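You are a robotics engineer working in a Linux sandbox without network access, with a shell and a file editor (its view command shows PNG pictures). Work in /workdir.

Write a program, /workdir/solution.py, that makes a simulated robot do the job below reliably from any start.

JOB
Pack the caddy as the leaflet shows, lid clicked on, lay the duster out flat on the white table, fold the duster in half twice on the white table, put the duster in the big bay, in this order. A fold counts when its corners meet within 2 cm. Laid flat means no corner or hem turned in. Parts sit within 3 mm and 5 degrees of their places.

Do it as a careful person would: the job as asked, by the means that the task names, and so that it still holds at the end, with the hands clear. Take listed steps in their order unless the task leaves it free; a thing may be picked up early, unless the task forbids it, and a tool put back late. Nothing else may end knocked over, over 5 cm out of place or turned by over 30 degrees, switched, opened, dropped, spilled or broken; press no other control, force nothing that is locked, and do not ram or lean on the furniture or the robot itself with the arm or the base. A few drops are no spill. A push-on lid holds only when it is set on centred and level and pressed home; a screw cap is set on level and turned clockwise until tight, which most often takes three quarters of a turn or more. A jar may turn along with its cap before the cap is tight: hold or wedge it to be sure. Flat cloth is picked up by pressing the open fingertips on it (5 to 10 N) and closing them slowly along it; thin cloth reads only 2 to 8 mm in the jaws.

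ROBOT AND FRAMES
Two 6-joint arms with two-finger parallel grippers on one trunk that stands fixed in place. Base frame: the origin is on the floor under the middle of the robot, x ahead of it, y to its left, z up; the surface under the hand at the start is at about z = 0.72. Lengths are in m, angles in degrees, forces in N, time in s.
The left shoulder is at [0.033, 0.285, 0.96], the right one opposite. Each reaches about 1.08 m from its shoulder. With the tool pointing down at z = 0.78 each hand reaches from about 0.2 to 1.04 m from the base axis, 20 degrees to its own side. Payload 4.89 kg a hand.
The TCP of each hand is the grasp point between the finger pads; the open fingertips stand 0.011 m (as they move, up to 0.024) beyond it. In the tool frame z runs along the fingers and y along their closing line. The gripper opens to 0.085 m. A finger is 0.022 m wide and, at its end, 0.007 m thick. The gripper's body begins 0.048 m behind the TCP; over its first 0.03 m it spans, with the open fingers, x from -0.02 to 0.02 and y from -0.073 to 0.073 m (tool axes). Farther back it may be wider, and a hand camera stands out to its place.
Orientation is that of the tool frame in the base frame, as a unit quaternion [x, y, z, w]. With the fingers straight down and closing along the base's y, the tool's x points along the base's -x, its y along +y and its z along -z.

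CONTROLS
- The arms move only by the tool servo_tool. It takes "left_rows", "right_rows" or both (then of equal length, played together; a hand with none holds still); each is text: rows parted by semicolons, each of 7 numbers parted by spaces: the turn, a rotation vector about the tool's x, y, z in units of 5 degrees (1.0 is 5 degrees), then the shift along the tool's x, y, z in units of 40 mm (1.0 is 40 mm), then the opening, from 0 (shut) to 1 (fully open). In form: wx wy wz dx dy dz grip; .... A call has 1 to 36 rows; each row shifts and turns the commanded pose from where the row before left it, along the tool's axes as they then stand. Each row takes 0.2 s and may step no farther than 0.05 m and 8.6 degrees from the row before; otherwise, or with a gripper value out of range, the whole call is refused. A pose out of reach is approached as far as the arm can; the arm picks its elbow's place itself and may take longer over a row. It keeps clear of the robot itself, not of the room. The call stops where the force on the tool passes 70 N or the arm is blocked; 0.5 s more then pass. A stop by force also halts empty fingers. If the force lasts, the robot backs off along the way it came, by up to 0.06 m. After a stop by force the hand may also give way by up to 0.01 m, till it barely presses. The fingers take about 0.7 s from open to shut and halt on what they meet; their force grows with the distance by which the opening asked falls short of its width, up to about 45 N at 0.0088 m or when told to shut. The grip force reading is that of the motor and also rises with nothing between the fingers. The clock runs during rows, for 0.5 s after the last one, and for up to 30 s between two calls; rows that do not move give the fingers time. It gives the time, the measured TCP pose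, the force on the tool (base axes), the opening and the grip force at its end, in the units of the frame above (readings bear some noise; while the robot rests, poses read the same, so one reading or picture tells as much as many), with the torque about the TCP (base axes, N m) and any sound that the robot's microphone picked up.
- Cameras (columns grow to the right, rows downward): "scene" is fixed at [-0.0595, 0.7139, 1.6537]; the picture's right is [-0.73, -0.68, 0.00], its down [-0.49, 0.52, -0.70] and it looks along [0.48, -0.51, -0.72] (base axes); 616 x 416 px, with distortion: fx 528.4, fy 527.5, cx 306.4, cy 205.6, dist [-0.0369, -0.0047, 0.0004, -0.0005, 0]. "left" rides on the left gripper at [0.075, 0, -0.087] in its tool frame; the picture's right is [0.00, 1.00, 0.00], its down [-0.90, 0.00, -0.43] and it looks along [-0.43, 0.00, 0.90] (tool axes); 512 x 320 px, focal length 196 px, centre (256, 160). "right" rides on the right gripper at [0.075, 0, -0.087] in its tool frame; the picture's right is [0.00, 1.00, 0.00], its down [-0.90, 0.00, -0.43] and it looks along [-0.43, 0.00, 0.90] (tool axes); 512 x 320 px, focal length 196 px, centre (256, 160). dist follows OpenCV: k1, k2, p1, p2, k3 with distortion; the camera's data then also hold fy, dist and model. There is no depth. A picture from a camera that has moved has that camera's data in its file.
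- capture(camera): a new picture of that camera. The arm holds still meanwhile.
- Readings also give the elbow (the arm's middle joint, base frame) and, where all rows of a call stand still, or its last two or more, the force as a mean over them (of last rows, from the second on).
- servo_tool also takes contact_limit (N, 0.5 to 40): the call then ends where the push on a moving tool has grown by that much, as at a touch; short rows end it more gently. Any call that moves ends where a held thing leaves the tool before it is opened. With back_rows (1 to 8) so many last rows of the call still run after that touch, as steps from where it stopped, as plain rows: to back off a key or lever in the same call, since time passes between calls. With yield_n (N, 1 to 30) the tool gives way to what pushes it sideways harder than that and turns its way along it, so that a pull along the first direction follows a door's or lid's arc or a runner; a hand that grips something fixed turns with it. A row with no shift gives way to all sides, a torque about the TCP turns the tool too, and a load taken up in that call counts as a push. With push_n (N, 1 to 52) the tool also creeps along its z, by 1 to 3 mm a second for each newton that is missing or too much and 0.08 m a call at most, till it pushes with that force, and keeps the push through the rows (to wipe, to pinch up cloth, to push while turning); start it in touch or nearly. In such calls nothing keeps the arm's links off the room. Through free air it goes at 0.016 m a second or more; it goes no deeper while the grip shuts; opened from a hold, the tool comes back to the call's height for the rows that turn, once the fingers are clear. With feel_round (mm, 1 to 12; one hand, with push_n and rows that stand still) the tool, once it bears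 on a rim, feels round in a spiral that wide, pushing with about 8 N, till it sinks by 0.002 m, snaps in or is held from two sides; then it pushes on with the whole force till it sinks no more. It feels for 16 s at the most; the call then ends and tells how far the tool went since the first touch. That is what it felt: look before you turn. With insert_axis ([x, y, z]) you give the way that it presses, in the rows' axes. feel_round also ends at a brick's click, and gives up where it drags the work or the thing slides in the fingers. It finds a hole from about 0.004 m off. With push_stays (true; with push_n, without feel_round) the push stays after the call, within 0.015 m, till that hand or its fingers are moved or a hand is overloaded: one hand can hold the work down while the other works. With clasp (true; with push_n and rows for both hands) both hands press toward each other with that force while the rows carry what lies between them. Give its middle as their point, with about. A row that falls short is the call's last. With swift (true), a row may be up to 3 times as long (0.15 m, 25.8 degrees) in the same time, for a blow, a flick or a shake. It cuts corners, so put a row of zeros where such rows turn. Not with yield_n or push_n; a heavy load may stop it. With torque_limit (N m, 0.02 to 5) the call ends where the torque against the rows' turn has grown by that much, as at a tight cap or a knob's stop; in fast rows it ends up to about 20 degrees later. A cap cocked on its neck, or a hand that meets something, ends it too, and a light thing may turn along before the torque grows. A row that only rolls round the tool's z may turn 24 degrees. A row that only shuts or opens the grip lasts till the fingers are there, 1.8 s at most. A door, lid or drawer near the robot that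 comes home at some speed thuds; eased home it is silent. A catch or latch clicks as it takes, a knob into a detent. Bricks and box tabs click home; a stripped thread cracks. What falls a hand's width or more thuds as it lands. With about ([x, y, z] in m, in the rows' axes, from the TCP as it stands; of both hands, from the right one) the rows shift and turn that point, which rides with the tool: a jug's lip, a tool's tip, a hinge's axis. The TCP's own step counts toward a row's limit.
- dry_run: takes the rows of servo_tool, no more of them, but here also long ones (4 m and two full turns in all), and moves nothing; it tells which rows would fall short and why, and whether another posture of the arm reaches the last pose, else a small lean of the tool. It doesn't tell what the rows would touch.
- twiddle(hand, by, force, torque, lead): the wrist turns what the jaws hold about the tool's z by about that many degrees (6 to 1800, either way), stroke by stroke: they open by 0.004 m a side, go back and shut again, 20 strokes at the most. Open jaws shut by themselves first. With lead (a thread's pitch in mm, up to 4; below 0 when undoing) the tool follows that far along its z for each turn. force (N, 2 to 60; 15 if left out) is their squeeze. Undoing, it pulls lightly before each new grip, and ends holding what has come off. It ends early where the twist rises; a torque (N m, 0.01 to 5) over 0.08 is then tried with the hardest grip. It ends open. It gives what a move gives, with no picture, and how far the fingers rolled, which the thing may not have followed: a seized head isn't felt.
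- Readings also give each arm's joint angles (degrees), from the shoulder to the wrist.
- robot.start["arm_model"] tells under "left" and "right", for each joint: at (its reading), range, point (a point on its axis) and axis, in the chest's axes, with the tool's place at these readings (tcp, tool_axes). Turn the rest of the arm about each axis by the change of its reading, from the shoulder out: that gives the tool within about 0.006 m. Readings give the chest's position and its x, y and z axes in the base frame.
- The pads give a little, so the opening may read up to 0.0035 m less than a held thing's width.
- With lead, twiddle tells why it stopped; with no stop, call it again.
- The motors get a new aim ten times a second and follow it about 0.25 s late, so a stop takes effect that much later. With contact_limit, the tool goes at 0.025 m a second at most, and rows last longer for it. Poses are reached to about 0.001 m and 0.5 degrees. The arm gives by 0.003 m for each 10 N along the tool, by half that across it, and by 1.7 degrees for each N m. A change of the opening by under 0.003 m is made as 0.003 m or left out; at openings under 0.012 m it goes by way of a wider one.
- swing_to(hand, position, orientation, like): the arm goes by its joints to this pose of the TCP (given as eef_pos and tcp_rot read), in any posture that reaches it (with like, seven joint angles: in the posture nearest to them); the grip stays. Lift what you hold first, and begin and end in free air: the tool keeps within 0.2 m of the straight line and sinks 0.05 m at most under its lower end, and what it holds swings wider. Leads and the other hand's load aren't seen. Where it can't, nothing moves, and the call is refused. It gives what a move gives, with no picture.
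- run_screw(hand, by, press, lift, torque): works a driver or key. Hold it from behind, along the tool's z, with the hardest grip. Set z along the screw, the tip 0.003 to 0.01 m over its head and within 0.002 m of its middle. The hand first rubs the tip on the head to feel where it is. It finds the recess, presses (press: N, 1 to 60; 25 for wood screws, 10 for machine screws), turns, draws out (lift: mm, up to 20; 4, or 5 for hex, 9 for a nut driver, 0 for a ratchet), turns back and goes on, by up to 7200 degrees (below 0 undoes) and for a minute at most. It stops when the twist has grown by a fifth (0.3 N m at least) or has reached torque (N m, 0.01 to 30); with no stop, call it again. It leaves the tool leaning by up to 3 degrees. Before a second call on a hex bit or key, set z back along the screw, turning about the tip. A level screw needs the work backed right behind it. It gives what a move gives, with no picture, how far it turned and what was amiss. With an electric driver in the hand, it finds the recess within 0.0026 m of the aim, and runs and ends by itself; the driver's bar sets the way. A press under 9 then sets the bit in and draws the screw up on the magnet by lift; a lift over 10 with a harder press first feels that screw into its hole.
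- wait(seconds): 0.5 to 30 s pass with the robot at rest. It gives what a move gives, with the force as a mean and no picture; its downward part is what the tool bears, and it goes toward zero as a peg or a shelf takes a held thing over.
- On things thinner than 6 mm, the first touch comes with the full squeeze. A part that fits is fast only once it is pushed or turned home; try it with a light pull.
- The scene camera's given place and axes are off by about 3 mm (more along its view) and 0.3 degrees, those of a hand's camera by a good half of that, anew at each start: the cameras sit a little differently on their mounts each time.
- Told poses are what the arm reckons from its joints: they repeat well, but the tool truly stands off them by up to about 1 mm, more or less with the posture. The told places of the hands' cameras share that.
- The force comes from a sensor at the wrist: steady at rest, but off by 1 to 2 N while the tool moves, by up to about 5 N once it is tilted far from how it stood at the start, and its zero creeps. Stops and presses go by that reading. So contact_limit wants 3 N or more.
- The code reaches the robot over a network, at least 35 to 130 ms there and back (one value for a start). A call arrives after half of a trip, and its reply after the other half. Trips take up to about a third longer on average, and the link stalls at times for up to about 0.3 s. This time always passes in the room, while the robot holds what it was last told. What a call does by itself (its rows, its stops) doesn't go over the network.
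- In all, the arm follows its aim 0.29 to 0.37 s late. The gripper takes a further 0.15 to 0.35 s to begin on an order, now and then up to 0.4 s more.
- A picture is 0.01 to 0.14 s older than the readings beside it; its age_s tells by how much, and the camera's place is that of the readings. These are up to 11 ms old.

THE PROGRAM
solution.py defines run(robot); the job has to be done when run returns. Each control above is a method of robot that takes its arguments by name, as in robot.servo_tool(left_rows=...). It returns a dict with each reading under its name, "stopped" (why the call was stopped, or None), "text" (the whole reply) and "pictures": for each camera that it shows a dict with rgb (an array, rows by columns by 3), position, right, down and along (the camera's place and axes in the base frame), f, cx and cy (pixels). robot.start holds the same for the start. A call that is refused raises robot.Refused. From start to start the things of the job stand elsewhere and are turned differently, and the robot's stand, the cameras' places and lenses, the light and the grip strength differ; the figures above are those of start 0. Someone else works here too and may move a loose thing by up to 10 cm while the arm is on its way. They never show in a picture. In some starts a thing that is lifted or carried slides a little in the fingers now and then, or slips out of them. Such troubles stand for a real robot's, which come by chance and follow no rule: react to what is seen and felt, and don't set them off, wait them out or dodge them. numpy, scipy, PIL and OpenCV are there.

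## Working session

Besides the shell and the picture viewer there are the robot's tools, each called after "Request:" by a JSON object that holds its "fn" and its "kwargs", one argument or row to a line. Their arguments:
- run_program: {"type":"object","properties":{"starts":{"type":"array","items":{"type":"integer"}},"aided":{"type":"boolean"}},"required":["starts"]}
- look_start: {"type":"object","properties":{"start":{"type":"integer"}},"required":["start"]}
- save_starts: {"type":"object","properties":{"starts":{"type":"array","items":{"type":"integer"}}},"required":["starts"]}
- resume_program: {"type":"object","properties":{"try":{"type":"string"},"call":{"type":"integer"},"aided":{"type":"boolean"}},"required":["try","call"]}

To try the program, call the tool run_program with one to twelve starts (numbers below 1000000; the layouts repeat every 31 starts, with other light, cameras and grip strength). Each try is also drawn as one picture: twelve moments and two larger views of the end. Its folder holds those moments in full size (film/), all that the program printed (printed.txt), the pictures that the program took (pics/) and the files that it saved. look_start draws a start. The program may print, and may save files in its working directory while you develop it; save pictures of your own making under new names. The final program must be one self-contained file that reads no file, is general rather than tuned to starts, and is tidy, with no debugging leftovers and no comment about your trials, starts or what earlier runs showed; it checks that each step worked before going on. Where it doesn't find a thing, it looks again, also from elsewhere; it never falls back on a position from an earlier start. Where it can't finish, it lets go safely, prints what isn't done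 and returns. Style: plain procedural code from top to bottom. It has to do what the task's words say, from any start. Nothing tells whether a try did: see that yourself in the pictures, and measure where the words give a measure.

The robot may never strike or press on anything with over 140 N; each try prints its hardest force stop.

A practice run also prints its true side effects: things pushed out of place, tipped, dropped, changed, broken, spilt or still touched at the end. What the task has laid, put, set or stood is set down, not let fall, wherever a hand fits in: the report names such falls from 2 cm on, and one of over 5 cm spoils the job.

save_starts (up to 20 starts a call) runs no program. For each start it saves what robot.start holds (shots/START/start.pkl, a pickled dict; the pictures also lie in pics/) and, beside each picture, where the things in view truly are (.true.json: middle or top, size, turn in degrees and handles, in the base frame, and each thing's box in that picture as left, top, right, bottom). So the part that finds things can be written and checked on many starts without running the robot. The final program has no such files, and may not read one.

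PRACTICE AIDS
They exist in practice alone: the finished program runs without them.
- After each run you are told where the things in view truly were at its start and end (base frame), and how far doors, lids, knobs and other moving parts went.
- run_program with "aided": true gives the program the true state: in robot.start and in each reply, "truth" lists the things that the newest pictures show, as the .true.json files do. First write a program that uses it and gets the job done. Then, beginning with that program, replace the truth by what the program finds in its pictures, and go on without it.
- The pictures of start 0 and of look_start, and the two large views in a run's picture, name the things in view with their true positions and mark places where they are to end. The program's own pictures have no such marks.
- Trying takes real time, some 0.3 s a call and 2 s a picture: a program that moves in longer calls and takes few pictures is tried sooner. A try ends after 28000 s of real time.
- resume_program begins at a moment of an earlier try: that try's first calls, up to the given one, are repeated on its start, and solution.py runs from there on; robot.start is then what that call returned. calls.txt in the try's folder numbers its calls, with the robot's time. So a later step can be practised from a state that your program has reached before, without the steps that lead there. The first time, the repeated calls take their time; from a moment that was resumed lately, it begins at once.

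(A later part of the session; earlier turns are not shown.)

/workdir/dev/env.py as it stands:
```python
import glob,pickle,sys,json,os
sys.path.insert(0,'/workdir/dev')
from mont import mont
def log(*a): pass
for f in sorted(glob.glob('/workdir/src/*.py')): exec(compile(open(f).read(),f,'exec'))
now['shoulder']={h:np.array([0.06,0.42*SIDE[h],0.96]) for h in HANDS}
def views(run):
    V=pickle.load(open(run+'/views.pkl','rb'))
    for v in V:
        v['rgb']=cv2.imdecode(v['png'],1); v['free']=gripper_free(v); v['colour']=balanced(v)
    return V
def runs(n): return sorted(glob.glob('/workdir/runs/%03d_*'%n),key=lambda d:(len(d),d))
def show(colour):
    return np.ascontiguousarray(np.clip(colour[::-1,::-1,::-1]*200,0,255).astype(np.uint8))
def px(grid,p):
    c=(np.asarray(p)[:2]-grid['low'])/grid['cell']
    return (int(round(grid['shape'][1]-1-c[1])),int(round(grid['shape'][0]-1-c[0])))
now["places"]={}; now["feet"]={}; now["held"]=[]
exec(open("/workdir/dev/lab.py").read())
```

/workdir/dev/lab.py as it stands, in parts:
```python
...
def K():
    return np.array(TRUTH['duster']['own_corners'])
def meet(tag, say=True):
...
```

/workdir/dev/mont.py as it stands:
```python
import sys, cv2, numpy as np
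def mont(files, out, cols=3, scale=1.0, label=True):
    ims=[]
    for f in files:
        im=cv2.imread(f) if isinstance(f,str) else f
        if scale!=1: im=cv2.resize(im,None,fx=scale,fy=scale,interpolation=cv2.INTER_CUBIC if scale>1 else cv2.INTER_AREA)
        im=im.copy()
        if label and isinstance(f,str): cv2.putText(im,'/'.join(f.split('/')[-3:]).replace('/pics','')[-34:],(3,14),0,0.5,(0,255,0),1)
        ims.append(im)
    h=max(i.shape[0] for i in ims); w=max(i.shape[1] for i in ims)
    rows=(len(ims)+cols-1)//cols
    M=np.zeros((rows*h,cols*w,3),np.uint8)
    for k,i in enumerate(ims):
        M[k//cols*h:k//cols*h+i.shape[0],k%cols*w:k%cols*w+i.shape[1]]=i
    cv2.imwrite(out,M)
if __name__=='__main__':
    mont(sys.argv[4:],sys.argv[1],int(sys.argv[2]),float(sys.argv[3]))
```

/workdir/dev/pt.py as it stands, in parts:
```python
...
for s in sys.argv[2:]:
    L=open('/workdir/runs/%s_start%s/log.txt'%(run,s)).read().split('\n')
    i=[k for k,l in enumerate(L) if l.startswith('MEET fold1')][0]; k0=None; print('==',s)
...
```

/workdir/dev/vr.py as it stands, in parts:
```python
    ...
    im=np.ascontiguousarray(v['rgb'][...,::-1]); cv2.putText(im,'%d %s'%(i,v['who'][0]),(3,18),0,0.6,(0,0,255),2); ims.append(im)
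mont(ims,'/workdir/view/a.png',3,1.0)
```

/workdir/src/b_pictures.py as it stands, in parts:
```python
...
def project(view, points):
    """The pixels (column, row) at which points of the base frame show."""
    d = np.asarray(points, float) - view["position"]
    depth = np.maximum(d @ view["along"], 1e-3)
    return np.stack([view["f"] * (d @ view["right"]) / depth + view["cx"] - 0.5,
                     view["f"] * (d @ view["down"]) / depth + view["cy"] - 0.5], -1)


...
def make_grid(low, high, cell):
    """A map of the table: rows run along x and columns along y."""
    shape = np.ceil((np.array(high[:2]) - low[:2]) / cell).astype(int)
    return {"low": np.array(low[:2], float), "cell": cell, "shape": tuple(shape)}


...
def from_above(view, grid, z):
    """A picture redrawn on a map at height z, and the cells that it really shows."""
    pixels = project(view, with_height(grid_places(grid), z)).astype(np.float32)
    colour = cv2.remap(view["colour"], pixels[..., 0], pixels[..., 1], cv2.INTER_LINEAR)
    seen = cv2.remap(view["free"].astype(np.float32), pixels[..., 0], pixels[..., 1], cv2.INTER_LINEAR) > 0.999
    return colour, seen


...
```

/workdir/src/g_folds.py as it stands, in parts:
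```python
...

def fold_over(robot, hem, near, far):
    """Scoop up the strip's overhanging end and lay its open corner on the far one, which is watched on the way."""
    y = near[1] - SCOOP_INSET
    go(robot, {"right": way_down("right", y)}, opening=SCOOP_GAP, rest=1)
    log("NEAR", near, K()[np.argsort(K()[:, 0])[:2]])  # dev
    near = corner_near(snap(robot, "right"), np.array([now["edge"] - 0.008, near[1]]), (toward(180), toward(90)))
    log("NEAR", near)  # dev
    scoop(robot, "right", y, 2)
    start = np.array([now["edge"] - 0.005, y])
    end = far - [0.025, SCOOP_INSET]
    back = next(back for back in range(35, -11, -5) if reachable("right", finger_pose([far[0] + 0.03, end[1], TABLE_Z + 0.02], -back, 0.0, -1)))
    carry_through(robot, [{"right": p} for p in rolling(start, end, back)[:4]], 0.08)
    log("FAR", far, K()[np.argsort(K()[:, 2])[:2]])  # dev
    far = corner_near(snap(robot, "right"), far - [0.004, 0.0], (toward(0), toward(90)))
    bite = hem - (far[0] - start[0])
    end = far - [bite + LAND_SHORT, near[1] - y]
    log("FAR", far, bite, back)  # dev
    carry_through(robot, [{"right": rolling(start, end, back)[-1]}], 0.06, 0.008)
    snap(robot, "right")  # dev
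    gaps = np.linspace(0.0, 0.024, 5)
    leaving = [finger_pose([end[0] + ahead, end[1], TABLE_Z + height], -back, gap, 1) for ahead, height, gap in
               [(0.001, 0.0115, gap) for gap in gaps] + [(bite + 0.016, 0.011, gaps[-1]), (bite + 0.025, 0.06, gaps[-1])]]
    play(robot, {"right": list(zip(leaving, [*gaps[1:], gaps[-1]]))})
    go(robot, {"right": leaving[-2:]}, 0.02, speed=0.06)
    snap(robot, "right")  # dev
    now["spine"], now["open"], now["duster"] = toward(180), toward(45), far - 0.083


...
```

```bash
cd /workdir; for s in 376 385; do n=$(grep -n "^EDGE" runs/075_start$s/log.txt | cut -d: -f1); tail -n +$n runs/075_start$s/log.txt | grep -A1 -E "^(OVER|SHEET2|#[0-9]+ [0-9.]+ (shove|press_evenly<shove))" | grep -v "^--" | grep -v -E "capture|SHARE|overhead" | cut -c1-200 | head -34; done
```

```text
SHEET2 0.4748 [0.1554, 0.3072, 0.1669, 0.3357] [0.0135, 0.0004, 0.0007, 0.0076] h [-0.0, 3.0, -9.0, -11.0] true [12.0, 1.0, 2.0, 1.0] [[3.0, -9.0], [-30.0, 138.0], [-5.0, 161.0], [1.0, -4.0]]
OVER 0.3357 0.059 2.4064
#327 585.7 shove<slide_over_edge   L16[0.4501 0.4499 1.0800|-0.1 0.1 -0.1] F[0.4, -0.1, 0.1] w0.0705 R16[0.6291 -0.0272 0.7953|2.7 -0.3 0.2] F[-1.0, 1.5, 1.5] w0.0699
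   K [[556, 37, 732], [887, 61, 722], [889, 63, 721], [555, 32, 721]]
#328 587.1 press_evenly<shove   R3[0.6298 -0.0278 0.7437|2.2 0.0 -0.2] F[-0.7, 0.5, 0.5] w0.0699 T[-0.06, -0.09, 0.02]
   K [[556, 37, 733], [887, 61, 722], [889, 63, 721], [555, 32, 721]]
#329 589.0 press_evenly<shove<slide_over_edge<fold_again {'push_n': 6, 'push_stays': True}  R6[0.6300 -0.0268 0.7370|2.2 0.1 -0.1] F[-2.2, 0.0, 7.3] w0.0708 T[-0.09, -0.04, 0.02]
   K [[556, 36, 734], [887, 61, 722], [889, 63, 721], [555, 32, 721]]
#330 591.1 shove<slide_over_edge<fold_again<stow_duster {'push_n': 6, 'push_stays': True}  R7[0.5695 -0.0269 0.7372|0.1 0.6 0.0] F[1.4, 0.2, 6.3] w0.0708
   K [[498, 39, 734], [828, 82, 722], [830, 84, 721], [499, 35, 717]]
#331 592.2 shove<slide_over_edge   R2[0.5673 -0.0271 0.7847|0.1 0.2 0.1] F[-1.3, 1.1, 0.5] w0.0699
   K [[499, 37, 736], [828, 82, 722], [830, 84, 721], [498, 35, 718]]
SHEET2 0.4943 [0.1633, 0.3306, 0.1611, 0.3327] [0.0072, 0.0008, 0.0012, 0.0038] h [0.0, -1.0, -10.0, -12.0] true [16.0, -2.0, 2.0, 2.0] [[1.0, -7.0], [-25.0, 153.0], [-23.0, 159.0], [-1.0, -1.0]]
OVER 0.3357 -0.0001 6.9096
#336 606.8 shove<slide_over_edge   L15[0.4500 0.4498 1.0801|-0.1 0.1 -0.1] F[0.5, 0.5, 0.3] w0.0705 R15[0.5807 -0.0276 0.7947|7.0 -0.0 0.1] F[-0.5, 1.0, 0.9] w0.0699
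   K [[499, 37, 736], [828, 82, 722], [830, 84, 721], [498, 35, 718]]
#337 608.1 press_evenly<shove   R3[0.5812 -0.0282 0.7444|7.0 -0.0 0.1] F[-0.9, 0.3, 0.9] w0.0699 T[-0.03, -0.13, 0.03]
   K [[499, 37, 736], [828, 82, 722], [830, 84, 721], [498, 35, 718]]
#338 610.1 press_evenly<shove<slide_over_edge<fold_again {'push_n': 6, 'push_stays': True}  R6[0.5816 -0.0277 0.7373|7.1 0.0 -0.2] F[-1.8, 0.7, 6.1] w0.0705 T[-0.06, -0.06, 0.05]
   K [[499, 38, 735], [828, 82, 722], [830, 84, 721], [498, 35, 718]]
#339 611.4 shove<slide_over_edge<fold_again<stow_duster {'push_n': 6, 'push_stays': True}  R3[0.5727 -0.0277 0.7373|0.0 0.1 0.0] F[-0.1, 0.9, 5.4] w0.0705
   K [[498, 45, 736], [822, 75, 722], [823, 77, 721], [497, 43, 717]]
#340 612.5 shove<slide_over_edge   R2[0.5721 -0.0282 0.7846|0.0 0.0 -0.1] F[-0.3, 1.0, 1.5] w0.0699
   K [[497, 44, 737], [822, 75, 722], [823, 77, 721], [497, 42, 717]]
SHEET2 0.4946 [0.1649, 0.3369, 0.162, 0.3259] [0.0052, 0.001, 0.0017, 0.0021] h [2.0, -2.0, -10.0, -14.0] true [17.0, -3.0, 2.0, 2.0] [[-1.0, -5.0], [-9.0, 157.0], [-20.0, 162.0], [-1.0, 1.0]]
OVER 0.3357 -0.0065 4.6539
#345 627.1 shove<slide_over_edge   L15[0.4498 0.4498 1.0802|-0.1 -0.2 0.2] F[0.4, 0.0, -0.2] w0.0705 R15[0.5730 -0.0270 0.7943|4.7 0.3 -0.1] F[-0.3, 0.4, 0.6] w0.0699
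   K [[497, 44, 737], [822, 75, 722], [823, 77, 721], [497, 42, 717]]
#346 628.4 press_evenly<shove   R3[0.5724 -0.0276 0.7441|4.7 -0.3 -0.0] F[-0.9, 0.8, 1.5] w0.0699 T[-0.11, -0.14, 0.02]
   K [[497, 44, 737], [822, 75, 722], [823, 77, 721], [497, 42, 717]]
#347 630.4 press_evenly<shove<slide_over_edge<fold_again {'push_n': 6, 'push_stays': True}  R6[0.5725 -0.0277 0.7390|4.7 0.0 -0.3] F[-0.7, 1.0, 1.9] w0.0699 T[-0.13, -0.1, 0.02]
   K [[497, 44, 737], [822, 75, 722], [823, 77, 721], [497, 42, 717]]
#348 631.5 shove<slide_over_edge<fold_again<stow_duster {'push_n': 6, 'push_stays': True}  R2[0.5728 -0.0276 0.7378|-0.1 0.3 -0.1] F[-0.5, 0.5, 2.0] w0.0699
   K [[499, 46, 737], [822, 75, 722], [823, 77, 721], [498, 43, 718]]
SHEET2 0.449 [0.1449, 0.2975, 0.1638, 0.3373] [0.0107, 0.0023, 0.0002, 0.0084] h [5.0, 1.0, 3.0, 10.0] true [5.0, 1.0, 7.0, 11.0] [[3.0, -3.0], [-31.0, 137.0], [6.0, 157.0], [-1.0, -3.0]]
OVER 0.3373 0.0653 0.5284
#396 752.9 shove<slide_over_edge   L16[0.4500 0.4497 1.0802|0.1 -0.2 0.1] F[0.4, 0.4, -0.3] w0.0699 R16[0.4274 -0.1622 0.7946|0.7 -0.1 -0.1] F[-0.3, 0.1, 0.6] w0.0699
   K [[356, -97, 721], [691, -84, 727], [695, -81, 731], [362, -95, 725]]
#397 754.2 press_evenly<shove   R3[0.4279 -0.1622 0.7443|0.7 0.0 0.0] F[-0.2, -0.3, 0.5] w0.0699 T[0.06, -0.05, 0.01]
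   K [[356, -97, 721], [691, -84, 727], [695, -81, 731], [362, -95, 725]]
#398 756.1 press_evenly<shove<slide_over_edge<fold_again {'push_n': 6, 'push_stays': True}  R6[0.4283 -0.1618 0.7373|0.2 0.1 0.0] F[-1.1, -0.4, 8.3] w0.0711 T[0.03, 0.01, 0.02]
   K [[357, -96, 721], [691, -84, 728], [695, -80, 731], [362, -94, 725]]
#399 758.2 shove<slide_over_edge<fold_again<stow_duster {'push_n': 6, 'push_stays': True}  R7[0.3636 -0.1616 0.7374|-0.3 0.1 -0.1] F[1.6, -0.4, 5.0] w0.0708
   K [[293, -95, 720], [624, -55, 728], [628, -51, 731], [299, -94, 724]]
#400 759.3 shove<slide_over_edge   R2[0.3621 -0.1622 0.7848|-0.3 0.1 -0.0] F[0.3, 0.0, -0.1] w0.0699
   K [[293, -95, 720], [624, -55, 728], [628, -51, 731], [299, -94, 724]]
SHEET2 0.4788 [0.1588, 0.3214, 0.1601, 0.3358] [0.003, 0.0008, 0.0002, 0.0051] h [3.0, 2.0, 4.0, 9.0] true [0.0, 4.0, 8.0, 11.0] [[-1.0, -1.0], [-24.0, 156.0], [-18.0, 156.0], [0.0, 1.0]]
OVER 0.3373 -0.0027 7.0636
#405 774.0 shove<slide_over_edge   L15[0.4497 0.4506 1.0802|0.1 0.0 -0.3] F[0.4, 0.2, 0.1] w0.0699 R15[0.3752 -0.1643 0.7936|7.5 0.3 -0.3] F[0.0, -0.3, 0.9] w0.0699
   K [[293, -95, 720], [624, -55, 728], [628, -51, 731], [299, -94, 724]]
#406 775.2 press_evenly<shove   R3[0.3742 -0.1640 0.7444|7.0 0.1 0.2] F[-0.1, -0.4, 0.3] w0.0699 T[0.09, -0.02, 0.0]
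   K [[293, -95, 720], [624, -55, 728], [628, -51, 731], [299, -94, 724]]
#407 777.1 press_evenly<shove<slide_over_edge<fold_again {'push_n': 6, 'push_stays': True}  R6[0.3751 -0.1637 0.7375|7.1 -0.2 -0.2] F[-1.0, -0.8, 6.7] w0.0708 T[0.06, -0.07, 0.05]
   K [[293, -95, 720], [624, -55, 728], [628, -51, 731], [299, -94, 724]]
#408 778.7 shove<slide_over_edge<fold_again<stow_duster {'push_n': 6, 'push_stays': True}  R3[0.3686 -0.1636 0.7373|0.0 0.0 -0.1] F[1.3, -1.5, 6.0] w0.0708
   K [[295, -88, 720], [619, -60, 728], [622, -56, 732], [300, -86, 725]]
#409 779.8 shove<slide_over_edge   R2[0.3682 -0.1638 0.7853|0.0 -0.2 -0.2] F[-0.1, -0.2, -0.3] w0.0699
   K [[294, -87, 720], [619, -60, 728], [622, -56, 732], [300, -86, 725]]
SHEET2 0.4808 [0.1602, 0.3322, 0.1605, 0.3269] [0.0004, 0.0022, 0.0013, 0.0029] h [-5.0, 2.0, 4.0, 9.0] true [0.0, 0.0, 8.0, 12.0] [[-3.0, 3.0], [-12.0, 163.0], [-18.0, 158.0], [-0.0, 3.0]]
OVER 0.3373 -0.0081 5.4246
#414 794.3 shove<slide_over_edge   L15[0.4497 0.4506 1.0803|0.1 0.0 -0.5] F[-0.1, 0.6, 0.2] w0.0699 R15[0.3681 -0.1651 0.7939|5.8 0.2 -0.3] F[0.0, -0.4, 0.9] w0.0699
   K [[294, -87, 720], [619, -60, 728], [622, -56, 732], [300, -86, 725]]
#415 795.6 press_evenly<shove   R3[0.3687 -0.1630 0.7450|5.4 0.0 0.0] F[-0.1, -0.2, 0.7] w0.0699 T[0.06, -0.06, 0.0]
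   K [[294, -87, 720], [619, -60, 728], [622, -56, 732], [300, -86, 725]]
#416 797.5 press_evenly<shove<slide_over_edge<fold_again {'push_n': 6, 'push_stays': True}  R6[0.3683 -0.1632 0.7377|5.4 0.1 0.0] F[0.3, -0.1, 6.3] w0.0708 T[0.03, -0.01, -0.02]
   K [[294, -87, 720], [619, -60, 728], [622, -56, 732], [300, -86, 725]]
#417 798.5 shove<slide_over_edge<fold_again<stow_duster {'push_n': 6, 'push_stays': True}  R2[0.3695 -0.1636 0.7375|0.3 -0.1 -0.0] F[-0.3, 0.8, 6.0] w0.0708
   K [[300, -83, 720], [618, -62, 728], [621, -58, 732], [306, -82, 725]]
```

```bash
cd /workdir/dev; cat > vq.py <<'E'
from env import *
# vq.py: rectified views picked by (start, who substring, nth)
def rect(v,half=0.24,cell=0.001):
    k=np.array(v['truth']['duster']['own_corners']); m=np.array(v['truth']['duster']['middle'][:2])
    g=make_grid(m-half,m+half,cell); c,s=from_above(v,g,0.722); im=show(c)
    for q in k: cv2.circle(im,px(g,q),3,(255,0,0),1)
    return im
if __name__=='__main__':
    ims=[]
    for a in sys.argv[2:]:
        s,who,*ns=a.split(':'); V=views('/workdir/runs/%s_start%s'%(sys.argv[1],s))
        sel=[(i,v) for i,v in enumerate(V) if all(w in v['who'] for w in who.split('+'))]
        for n in (ns[0].split(',') if ns else range(len(sel))):
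            if int(n)<len(sel):
                i,v=sel[int(n)]; im=rect(v); cv2.putText(im,'%s v%d %s'%(s,i,v['who'][3] if len(v['who'])>3 else ''),(3,18),0,0.55,(0,0,255),2); ims.append(im)
    mont(ims,'/workdir/view/a.png',4,0.8)
E
python3 vq.py 075 376:fold_in_half+measure_sheet:0 376:fold_again+measure_sheet:0,2,4 385:fold_in_half+measure_sheet:0 385:fold_again+measure_sheet:0,2,4 388:fold_in_half+measure_sheet:0 388:fold_again+measure_sheet:0,2,4
```

```text
Traceback (most recent call last):
  File "/workdir/dev/vq.py", line 15, in <module>
    i,v=sel[int(n)]; im=rect(v); cv2.putText(im,'%s v%d %s'%(s,i,v['who'][3] if len(v['who'])>3 else ''),(3,18),0,0.55,(0,0,255),2); ims.append(im)
                        ~~~~^^^
  File "/workdir/dev/vq.py", line 4, in rect
    k=np.array(v['truth']['duster']['own_corners']); m=np.array(v['truth']['duster']['middle'][:2])
                                                                ~~~~~~~~~~~~~~~~~~~~^^^^^^^^^^
KeyError: 'middle'
```

View /workdir/view/a.png

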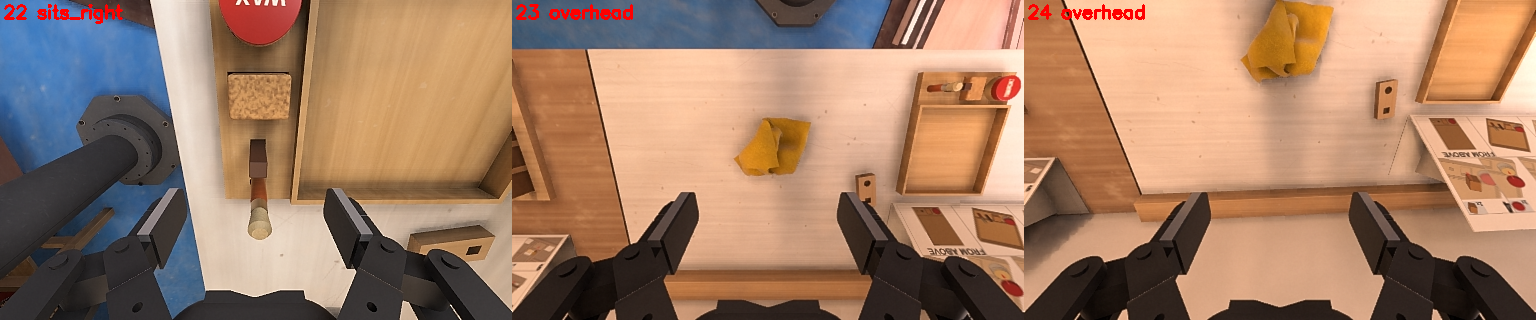

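```bash
cd /workdir/dev; sed -i "s/m=np.array(v\['truth'\]\['duster'\]\['middle'\]\[:2\])/d=v['truth']['duster']; m=np.array((d.get('middle') or d.get('top') or k.mean(0))[:2])/" vq.py; python3 -c "
from env import *
V=views('/workdir/runs/075_start376'); print(V[-1]['truth']['duster'])"; python3 vq.py 075 376:fold_in_half+measure_sheet:0 376:fold_again+measure_sheet:0,2,4 385:fold_in_half+measure_sheet:0 385:fold_again+measure_sheet:0,2,4 388:fold_in_half+measure_sheet:0 388:fold_again+measure_sheet:0,2,4
```

```text
{'name': 'duster', 'centre': [0.705, -0.062, 0.721], 'corners': [[0.549, -0.229, 0.727], [0.848, -0.22, 0.721], [0.85, 0.105, 0.728], [0.547, 0.103, 0.721]], 'top_z': 0.735, 'own_corners': [[0.549, -0.229, 0.727], [0.547, 0.103, 0.721], [0.85, 0.105, 0.728], [0.83, -0.218, 0.729]], 'lies_open': 0.88}
```

```bash
cd /workdir/dev; sed -i "s/d.get('middle') or d.get('top') or k.mean(0)/d['centre']/" vq.py; python3 vq.py 075 376:fold_in_half+measure_sheet:0 376:fold_again+measure_sheet:0,2,4 385:fold_in_half+measure_sheet:0 385:fold_again+measure_sheet:0,2,4 388:fold_in_half+measure_sheet:0 388:fold_again+measure_sheet:0,2,4
```

```text
(no output)
```

View /workdir/view/a.png

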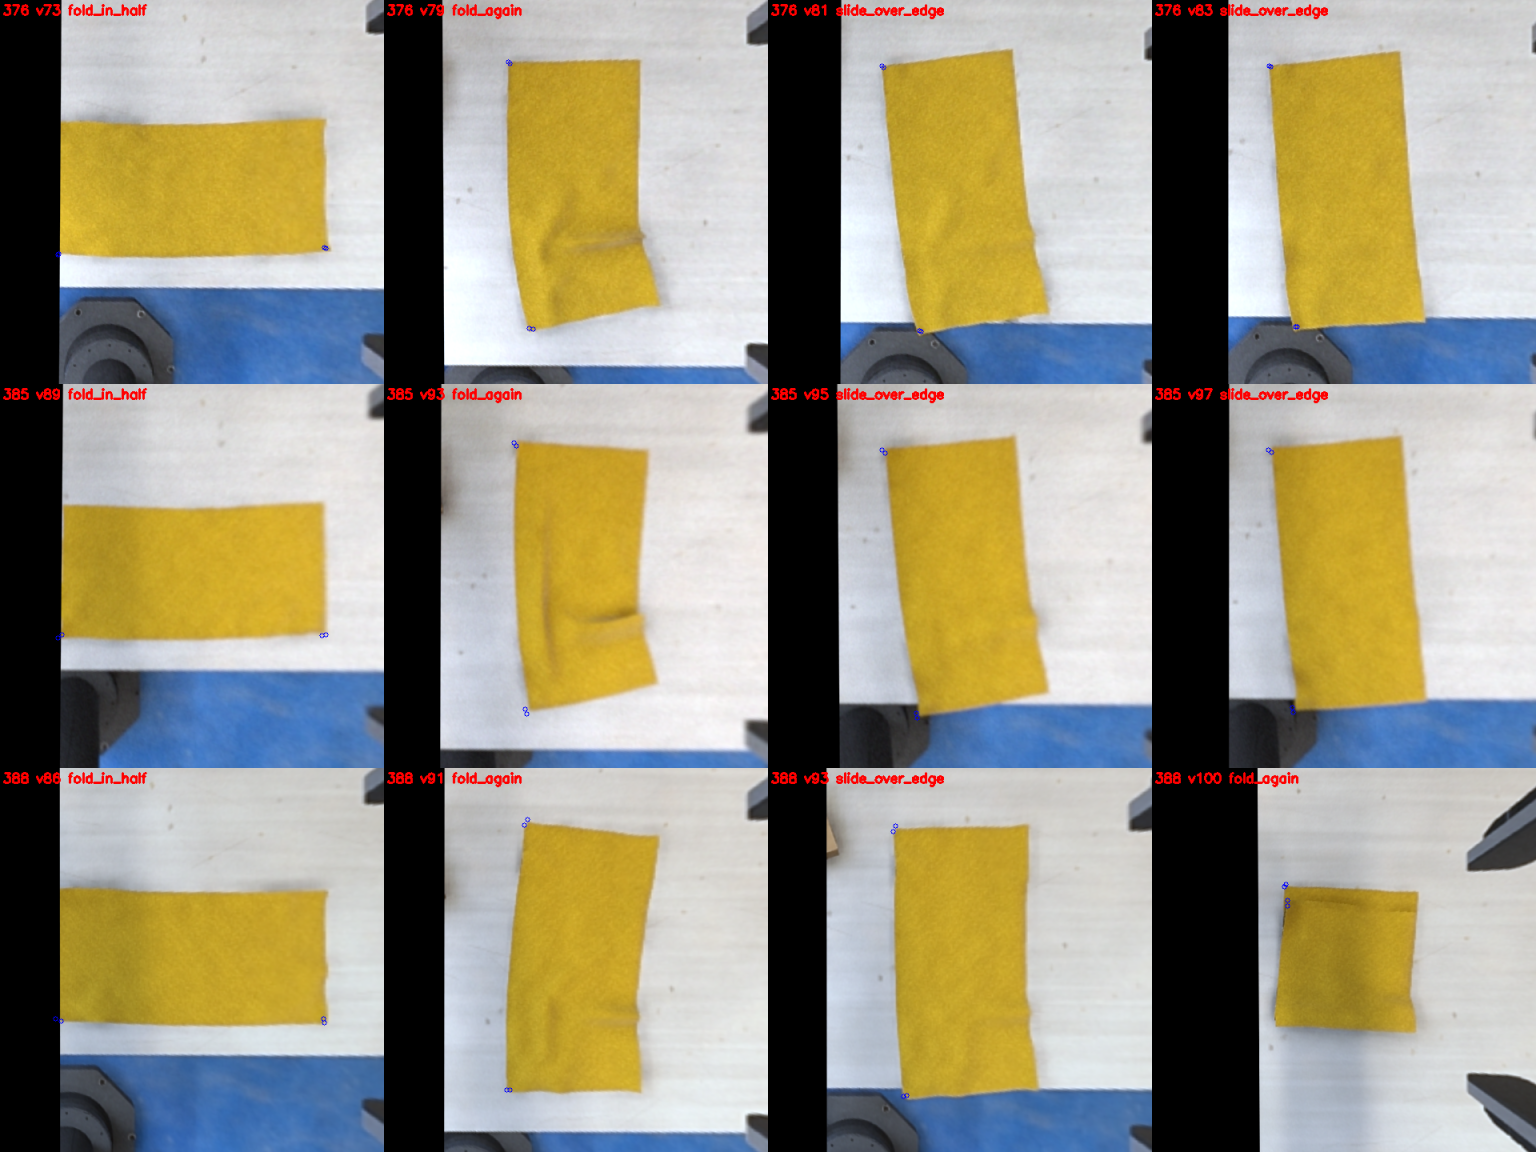

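```bash
cd /workdir/dev; cat > t.py <<'E'
from env import *
ims=[]
for s in (373,379,380,388):
    V=views('/workdir/runs/075_start%d'%s)
    sel=[(i,v) for i,v in enumerate(V) if 'fold_over' in v['who']]
    for i,v in sel[1:]:
        im=np.ascontiguousarray(v['rgb'][...,::-1]); cv2.putText(im,'%d v%d %s'%(s,i,v['who'][0]),(3,18),0,0.6,(0,0,255),2)
        for q in v['truth']['duster']['own_corners']: cv2.circle(im,tuple(np.round(project(v,np.array(q))).astype(int).tolist()),3,(255,0,0),1)
        ims.append(im)
mont(ims,'/workdir/view/a.png',4,0.85)
E
python3 t.py; cd ..; for s in 373 379 388; do n=$(grep -n "^SCOOP 2" runs/075_start$s/log.txt | cut -d: -f1); tail -n +$n runs/075_start$s/log.txt | grep -v capture | head -14 | cut -c1-170 | grep -v "^FAR"; done
```

```text
SCOOP 2 0.002
#516 967.1 carry_through<fold_over   R23[0.6102 -0.0615 0.7872|-89.7 -35.3 0.0] F[-1.9, 0.0, 0.1] w0.0020
   K [[679, -8, 721], [595, -15, 783], [612, -15, 776], [675, -8, 721]]
#518 969.8 carry_through<fold_over   R10[0.6797 -0.0578 0.7533|-90.3 -35.2 0.0] F[-3.0, 0.1, 5.6] w0.0020
   K [[693, -8, 721], [662, -16, 752], [687, -12, 739], [690, -7, 721]]
#520 971.6 fold_over<fold_again<stow_duster   R5[0.6701 -0.0588 0.7565|-89.7 -34.9 -0.1] F[-1.5, 1.1, -0.7] w0.0244
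   K [[694, -9, 721], [673, -13, 747], [688, -13, 735], [691, -8, 721]]
#521 973.9 fold_over<fold_again   R8[0.7074 -0.0578 0.8061|-90.3 -34.9 0.2] F[-1.9, -0.1, 0.2] w0.0244
   K [[694, -9, 721], [680, -11, 736], [689, -11, 722], [691, -8, 721]]
#523 976.7 overhead<look_at_duster   L10[0.4504 0.4501 1.0801|-0.3 0.0 0.1] F[0.7, -0.3, 0.4] w0.0853 R10[0.5959 -0.0943 0.9128|-89.9 -0.2 -6.9] F[-0.2, -0.3, -0.6] w0.08
#525 983.1 overhead<look_at_duster   L27[0.4504 0.4502 1.0801|0.1 -0.0 0.1] F[0.4, 0.0, 0.9] w0.0853 R27[0.6077 -0.0867 0.9126|90.3 0.3 6.8] F[-0.8, -0.4, -1.0] w0.0853
SHEET2 0.2515 [0.1631, 0.1658, 0.1646, 0.169] [0.0011, 0.0006, 0.0018, 0.0035] h [18.0, -5.0, -8.0, 15.0] true [16.0, 2.0, 1.0, 16.0] [[154.0, 155.0], [1.0, 165.0], [-1.0
SCOOP 2 0.0019
#401 790.3 carry_through<fold_over   R21[0.7907 -0.0134 0.7933|-89.9 9.9 0.2] F[-0.5, 0.2, 0.0] w0.0019
   K [[797, 33, 787], [873, 38, 721], [877, 38, 721], [785, 24, 775]]
#403 793.2 carry_through<fold_over   R10[0.8615 -0.0125 0.7592|-90.0 10.1 -0.4] F[-2.2, -0.1, 6.0] w0.0019
   K [[881, 27, 757], [891, 38, 721], [894, 38, 721], [861, 11, 746]]
#405 795.1 fold_over<fold_again<stow_duster   R5[0.8495 -0.0116 0.7503|-90.0 9.9 0.0] F[0.4, 0.2, 0.9] w0.0241
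   K [[880, 29, 756], [888, 38, 722], [892, 37, 721], [856, 10, 743]]
#406 797.5 fold_over<fold_again   R8[0.8858 -0.0116 0.8005|-90.0 9.7 0.0] F[-0.1, 0.2, -0.7] w0.0241
   K [[905, 33, 723], [894, 37, 721], [897, 36, 721], [884, 23, 730]]
#408 800.0 overhead<look_at_duster   L8[0.4500 0.4499 1.0799|-0.1 0.1 0.1] F[-0.2, 0.0, -0.2] w0.0851 R8[0.7936 -0.0492 0.9132|-89.8 0.4 -6.9] F[0.2, 0.6, -0.7] w0.0847
#410 806.4 overhead<look_at_duster   L27[0.4500 0.4501 1.0799|0.0 0.1 0.1] F[0.1, 0.3, -0.3] w0.0851 R27[0.8182 -0.0393 0.9126|89.9 -0.1 6.9] F[-0.2, -0.1, -0.5] w0.0847
SHEET2 0.2492 [0.1597, 0.1613, 0.1707, 0.1693] [0.0011, 0.0007, 0.0035, 0.0022] h [9.0, -3.0, 2.0, 17.0] true [10.0, 10.0, 3.0, 10.0] [[156.0, 146.0], [-4.0, 149.0], [1.0
SCOOP 2 0.002
#399 762.8 carry_through<fold_over   R22[0.7511 -0.1245 0.7860|-90.2 -10.7 0.2] F[-1.1, -0.4, 0.4] w0.0020
   K [[755, -82, 771], [732, -84, 775], [832, -72, 721], [825, -69, 721]]
#401 765.8 carry_through<fold_over   R10[0.8192 -0.1188 0.7558|-90.2 -10.5 -0.1] F[-0.8, -0.6, 2.8] w0.0020
   K [[828, -78, 740], [810, -77, 748], [851, -73, 721], [848, -71, 721]]
#403 767.7 fold_over<fold_again<stow_duster   R5[0.8089 -0.1190 0.7566|-89.8 -9.8 -0.3] F[1.1, -0.3, -0.1] w0.0246
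   K [[830, -78, 735], [821, -75, 742], [851, -73, 721], [848, -71, 721]]
#404 770.2 fold_over<fold_again   R8[0.8457 -0.1191 0.8060|-90.2 -10.0 0.1] F[-0.6, -1.5, -0.4] w0.0246
   K [[831, -75, 723], [824, -75, 738], [851, -73, 721], [848, -71, 721]]
#406 772.8 overhead<look_at_duster   L8[0.4498 0.4498 1.0802|0.1 0.1 0.5] F[-0.4, 0.1, 1.4] w0.0850 R8[0.7454 -0.1569 0.9126|-89.7 0.1 -6.6] F[0.0, -0.3, 0.4] w0.0850
#408 779.1 overhead<look_at_duster   L27[0.4499 0.4502 1.0802|0.1 0.1 -0.2] F[0.0, 0.4, 1.5] w0.0850 R27[0.7572 -0.1456 0.9122|90.2 0.1 6.7] F[-0.2, -0.8, -0.6] w0.0850
SHEET2 0.2629 [0.1743, 0.1642, 0.1726, 0.1681] [0.0003, 0.0006, 0.0017, 0.0023] h [14.0, -3.0, -4.0, 15.0] true [18.0, 3.0, 1.0, 18.0] [[156.0, 151.0], [-11.0, 162.0], [1
```

View /workdir/view/a.png

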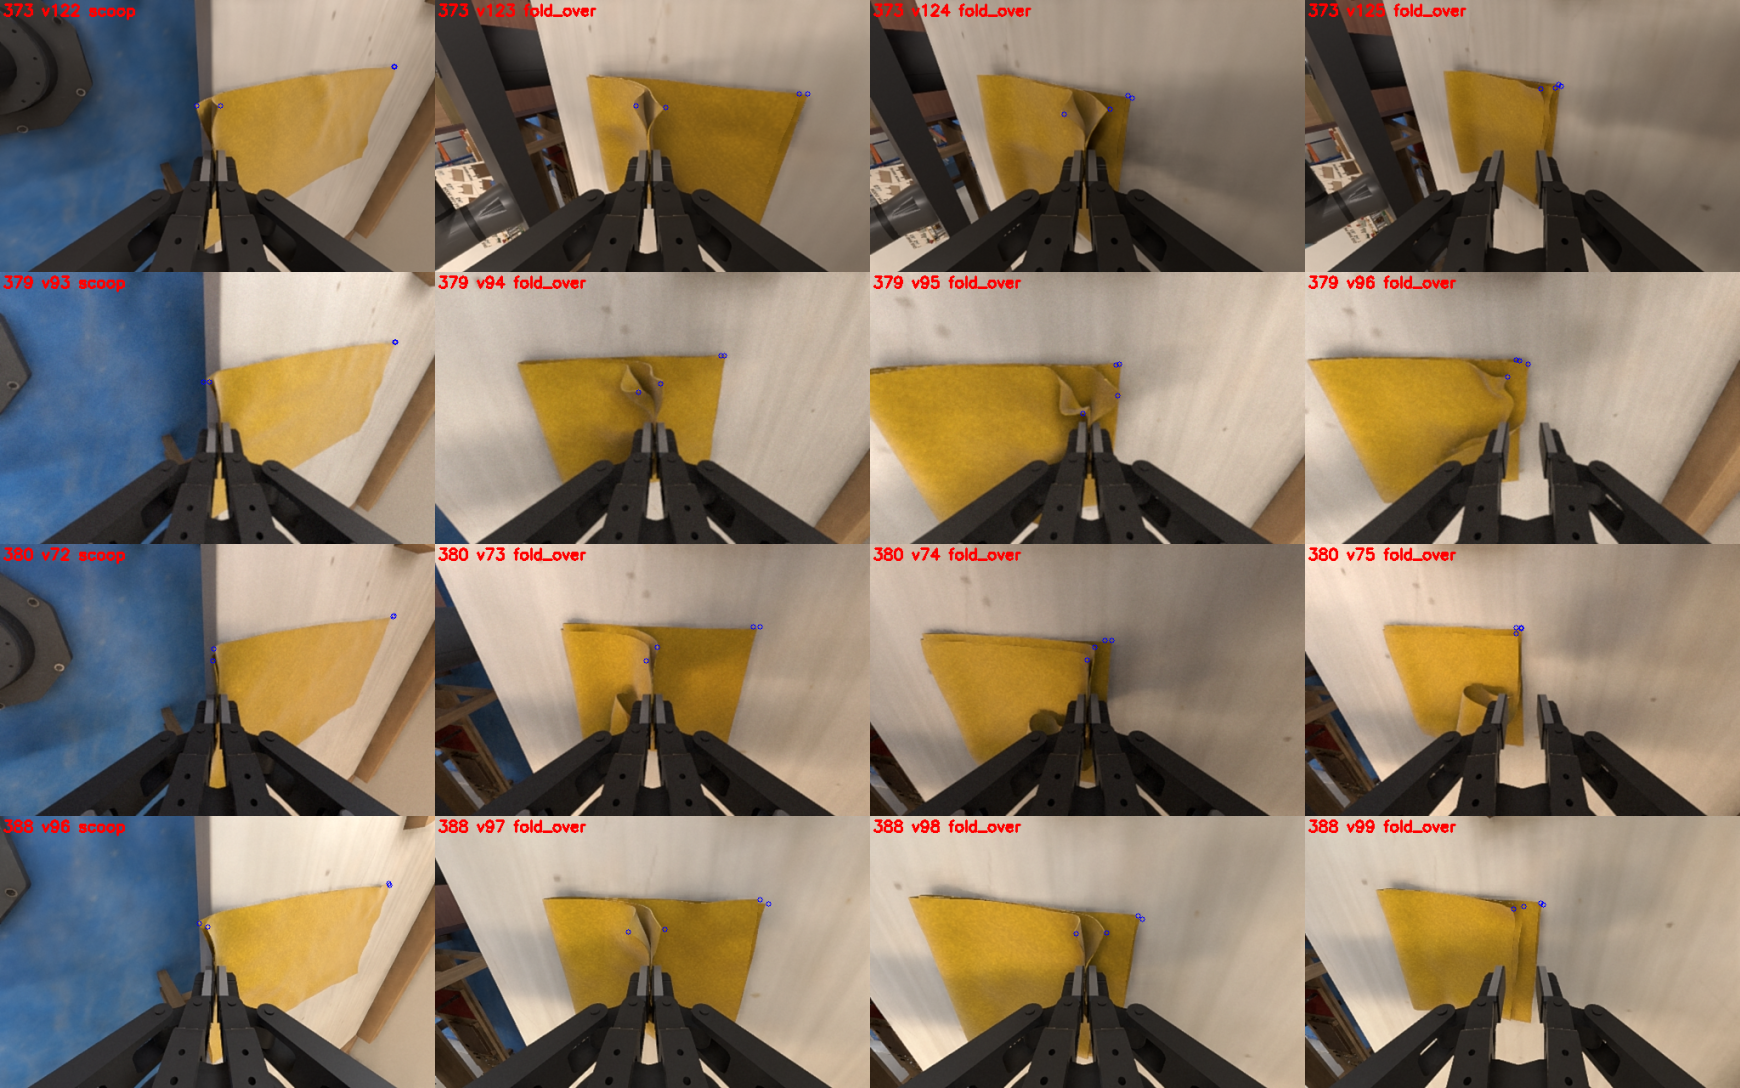

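```bash
cd /workdir; cat dev/sm; cat dev/vf.py | head -30; for s in 377 396 372 374 376; do echo "== $s"; awk '/^#[0-9]+ [0-9.]+ /{t=$2} /^(LAY|IRON|UNCURL|SQUARE|TROUBLE|MEET)/{printf "%s ", substr($1,1,2)} /^SHEET /{printf "%.2f@%d ", $2,t} /^SHEET2/{printf "m "}' runs/075_start$s/log.txt; echo; done
```

```text
#!/bin/bash
# sm run [starts] : short summary of the cloth part
r=$1; shift
for d in runs/${r}_start*; do s=${d##*start}; if [ $# -gt 0 ] && [[ " $* " != *" $s "* ]]; then continue; fi
python3 - $d <<'P'
import sys,re
d=sys.argv[1]; L=open(d+'/log.txt').read().split('\n'); o=[]; fold=False; clock=0
for l in L:
    w=l.split()
    if not w: continue
    if w[0][0]=='#' and re.match(r'[\d.]+$',w[1]): clock=float(w[1])
    if w[0]=='PARAMS': o.append(' '.join(w[1:])+' |')
    elif w[0]=='SPOT': o.append('@%d'%clock)
    elif w[0]=='SHEET':
        a=[eval(x) for x in re.findall(r'\[[^\]]*\]',l)]; ar=float(w[1]); fold=False
        o.append('%d'%(ar*100)+('(s%d c%d h%d)'%(max(abs(x-.33) for x in a[0])*1000,max(a[1])*1000,max(a[2])*1000) if ar>.955 else ''))
    elif w[0]=='UNCURL': o.append('u%s:%s>%s'%(w[1],w[4],w[5]))
    elif w[0]=='IRON': o.append('i%d'%(float(w[-1])*1000))
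    elif w[0]=='TROUBLE': o.append('!'+' '.join(w[2:5]))
    elif w[0]=='VERDICT': o.append('V:'+''.join(w[1:]))
    elif w[0]=='LAY' and not fold: o.append('>' if l.count('[')>3 else '.')
    elif w[0]=='MEET':
        fold=True; a=eval(re.search(r'\[[^\]]*\]',l).group()); o.append('\n    %s %s'%(w[1],a[:2] if w[1]=='fold1' else a[-1] if w[1] not in('flat','square') else 'D%d '%(a[-1]-a[-2])+''.join(w[8:12])))
    elif w[0]=='PINCH' and (fold or float(w[-1])<0.0013): o.append('%s%.1f'%(w[1][0],float(w[-1])*1000))
print(d.split('start')[1],' '.join(o).replace('\n    ',' || '),'@%d'%clock)
P
done
from env import *
# states after fold 2 / bay: vf.py run starts...
n=int(sys.argv[1]); ims=[]
for d in runs(n):
    s=d.split('start')[1]
    if len(sys.argv)>2 and s not in sys.argv[2:]: continue
    V=views(d)
    for i,v in enumerate(V):
        if 'duster' not in v['truth']: continue
        t=v['truth']['duster']; k=np.array(t['own_corners'])
        if 'measure_sheet' in v['who'] and t['lies_open']<0.36 and 'measure_sheet' in V[i-1]['who']:
            c=np.array(t['centre'][:2]); g=make_grid(c-0.125,c+0.125,0.0006)
            im=show(from_above(v,g,CLOTH_Z+0.002)[0])
            for q in k: cv2.circle(im,px(g,q),3,(0,0,255),1)
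            cv2.putText(im,'%s.%d %d'%(s,i,1000*np.linalg.norm(k[:,None]-k,axis=2).max()),(2,20),0,0.7,(0,0,0),2)
            ims.append(im)
mont(ims,'/workdir/view/a.png',3,1.0)
== 377
0.17@179 LA 0.42@257 LA 0.47@335 LA 0.48@405 LA 0.46@474 LA 0.41@522 LA 0.39@567 LA 0.55@639 LA 0.81@711 LA 
== 396
0.16@217 LA 0.31@266 LA 0.82@337 LA 0.84@404 IR 0.85@423 IR 0.85@443 LA 0.93@515 IR 0.93@533 IR 0.97@550 m LA 0.87@632 IR 0.89@651 IR 0.89@668 LA 0.91@737 IR 0.91@755 LA 
== 372
0.19@184 LA 0.45@264 LA 0.53@335 LA 0.98@402 m ME LA m ME m LA m LA m ME TR ME 0.26@659 LA 0.33@733 LA 
== 374
0.20@160 LA 0.28@238 LA 0.44@285 LA 0.60@358 LA 0.98@427 m UN m LA 0.90@533 IR 0.90@551 LA 1.00@619 m UN m ME LA m ME m m TR ME 
== 376
0.13@171 LA 0.41@253 LA 0.73@323 LA 0.87@395 IR 0.96@413 m UN m UN m ME LA m ME m m m m TR ME 0.49@663 LA 0.90@728 IR 0.90@745 LA 
```

```bash
cd /workdir/dev; cat vl.py; grep -E "^(LAY|PINCH|SPAN)" ../runs/075_start377/log.txt | cut -c1-210 | head -36
```

```text
from env import *
# before/after of each lay in the flat stage: vl.py run scale starts...
n=int(sys.argv[1]); sc=float(sys.argv[2]); rows=[]
for d in runs(n):
    if len(sys.argv)>3 and d.split('start')[1] not in sys.argv[3:]: continue
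    ims=[]; V=views(d); after=False
    for i,v in enumerate(V):
        if 'duster' not in v['truth'] or 'look_at_duster' not in v['who']: continue
        if i+1<len(V) and 'look_at_duster' in V[i+1]['who'] and V[i+1]['call']-v['call']<=3 and 'lay' not in v: continue
        t=v['truth']['duster']
        if 'measure_sheet' in v['who']: last=True
        else: last=False
        if 'lay' not in v and not last: continue
        c=np.array(t['centre'][:2]); g=make_grid(c-[0.21,0.23],c+[0.21,0.23],0.001)
        im=show(from_above(v,g,CLOTH_Z)[0])
        for k in t['own_corners']: cv2.circle(im,px(g,k),6,(0,0,255) if k[2]<0.7235 else (255,0,255),2)
        if 'lay' in v:
            for h,gr in v['lay']['grips'].items(): cv2.line(im,px(g,gr['at']),px(g,gr['at']+gr['out']*gr['gap']),(255,0,0) if h=='left' else (0,120,0),4)
            cv2.putText(im,'%s'%heading(v['lay']['way']).__round__(),(2,410),0,0.9,(0,0,0),2)
        cv2.putText(im,'%s.%d %.2f'%(d.split('start')[1],i,t['lies_open']),(2,24),0,0.9,(0,0,0),2)
        ims.append(im)
        if last: break
    if ims: rows.append(ims)
w=min(int(3.3/sc),max(map(len,rows))); rows=[r[k:k+w] for r in rows for k in range(0,len(r),w)]
mont([r[i] if i<len(r) else np.zeros_like(rows[0][0]) for r in rows for i in range(w)],'/workdir/view/a.png',w,sc)
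LAY 25 [2.8046, 0.1938, 0.0, 0.4] cost 6.6381 way [-1.0, 0.0] spin -7.733 [0.6341, -0.1117, 0.7531, -84.4076, 0.8392, -6.1801] [0.656, -0.273, 0.7531, 95.5924, -0.8392, 6.1801]
PINCH left 0.0561 0.0015 [0.8392, -6.1801] 0.0031
PINCH right 0.0578 0.0006 [-0.8392, 6.1801] 0.0031
SPAN 0.1546 0.3235 stopped in row 35 (left hand): the force on the tool changed by as much as was asked; the commanded pose now lies on the row's line, as far along as the tool got
LAY 35 [0.7259, 0.2431, 0.0, 0.4] cost 4.1683 way [-1.0, 0.0] spin -45.0724 [0.5154, -0.0762, 0.7527, -42.4268, 2.9325, -2.9251] [0.6443, -0.2047, 0.7527, 137.5732, -2.9325, 2.9251]
PINCH left 0.0571 0.0009 [2.9325, -2.9251] 0.0031
PINCH right 0.0555 0.0019 [-2.9325, 2.9251] 0.0019
SPAN 0.1756 0.1763 stopped in row 5 (right hand): the force on the tool changed by as much as was asked; the commanded pose now lies on the row's line, as far along as the tool got
LAY 45 [2.7899, 0.3251, 0.0, 0.0] cost 3.458 way [-1.0, 0.0] spin -65.8591 [0.4635, -0.0886, 0.752, -22.1161, 0.0, 0.0] [0.7536, -0.2186, 0.752, -22.1161, 0.0, 0.0]
PINCH left 0.055 0.0006 [0.0, 0.0] 0.0019
PINCH right 0.0562 0.0009 [0.0, 0.0] 0.0029
LAY 55 [1.9536, 0.2934, 1.0, -1.4417] cost 2.5909 way [1.0, 0.0] spin 14.0033 [0.5817, -0.072, 0.752, 76.6878, 0.0, 0.0] [0.5053, -0.3785, 0.752, 76.6878, 0.0, 0.0]
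PINCH left 0.034 -0.001 [0.0, 0.0] 0.0024
PINCH right 0.034 -0.0002 [0.0, 0.0] 0.0019
LAY 64 [1.638, 0.0, 0.0] cost -9.1168 way [0.0, -1.0] spin 146.1151 [0.8433, -0.3103, 0.752, -146.1151, 0.0, 0.0]
PINCH right 0.055 0.0009 [0.0, 0.0] 0.0024
LAY 69 [0.9869, 0.0, 1.0] cost -9.53 way [0.0, -1.0] spin 136.944 [0.6583, -0.4125, 0.752, -136.944, 0.0, 0.0]
PINCH right 0.034 0.0 [0.0, 0.0] 0.0065
LAY 74 [1.7876, 0.3068, 0.0, 0.0] cost 3.4295 way [1.0, 0.0] spin -27.488 [0.5623, -0.1401, 0.752, -60.3104, 0.0, 0.0] [0.6931, -0.3915, 0.752, -60.3104, 0.0, 0.0]
PINCH left 0.0551 0.0004 [0.0, 0.0] 0.0019
PINCH right 0.055 0.0004 [0.0, 0.0] 0.0019
SPAN 0.2804 0.3034 None
LAY 83 [0.9708, 0.2879, 0.0, -1.6445] cost 1.2135 way [1.0, 0.0] spin -56.8215 [0.6281, -0.1507, 0.752, -33.3702, 0.0, 0.0] [0.8706, -0.3093, 0.752, -33.3702, 0.0, 0.0]
PINCH left 0.0595 0.0009 [0.0, 0.0] 0.0024
PINCH right 0.0558 0.0007 [0.0, 0.0] 0.0029
SPAN 0.2868 0.3033 None
LAY 92 [1.3725, 0.3134, 0.0, -2.4323] cost -0.3633 way [1.0, 0.0] spin -8.2787 [0.6104, -0.0542, 0.752, -81.7395, 0.0, 0.0] [0.6528, -0.3453, 0.752, -81.7395, 0.0, 0.0]
PINCH left 0.0591 0.0004 [0.0, 0.0] 0.0024
PINCH right 0.0555 0.0004 [0.0, 0.0] 0.0019
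SPAN 0.2912 0.3045 None
```

```bash
cd /workdir/dev; python3 vl.py 75 0.36 377 396 374 376 373 385
```

```text
(no output)
```

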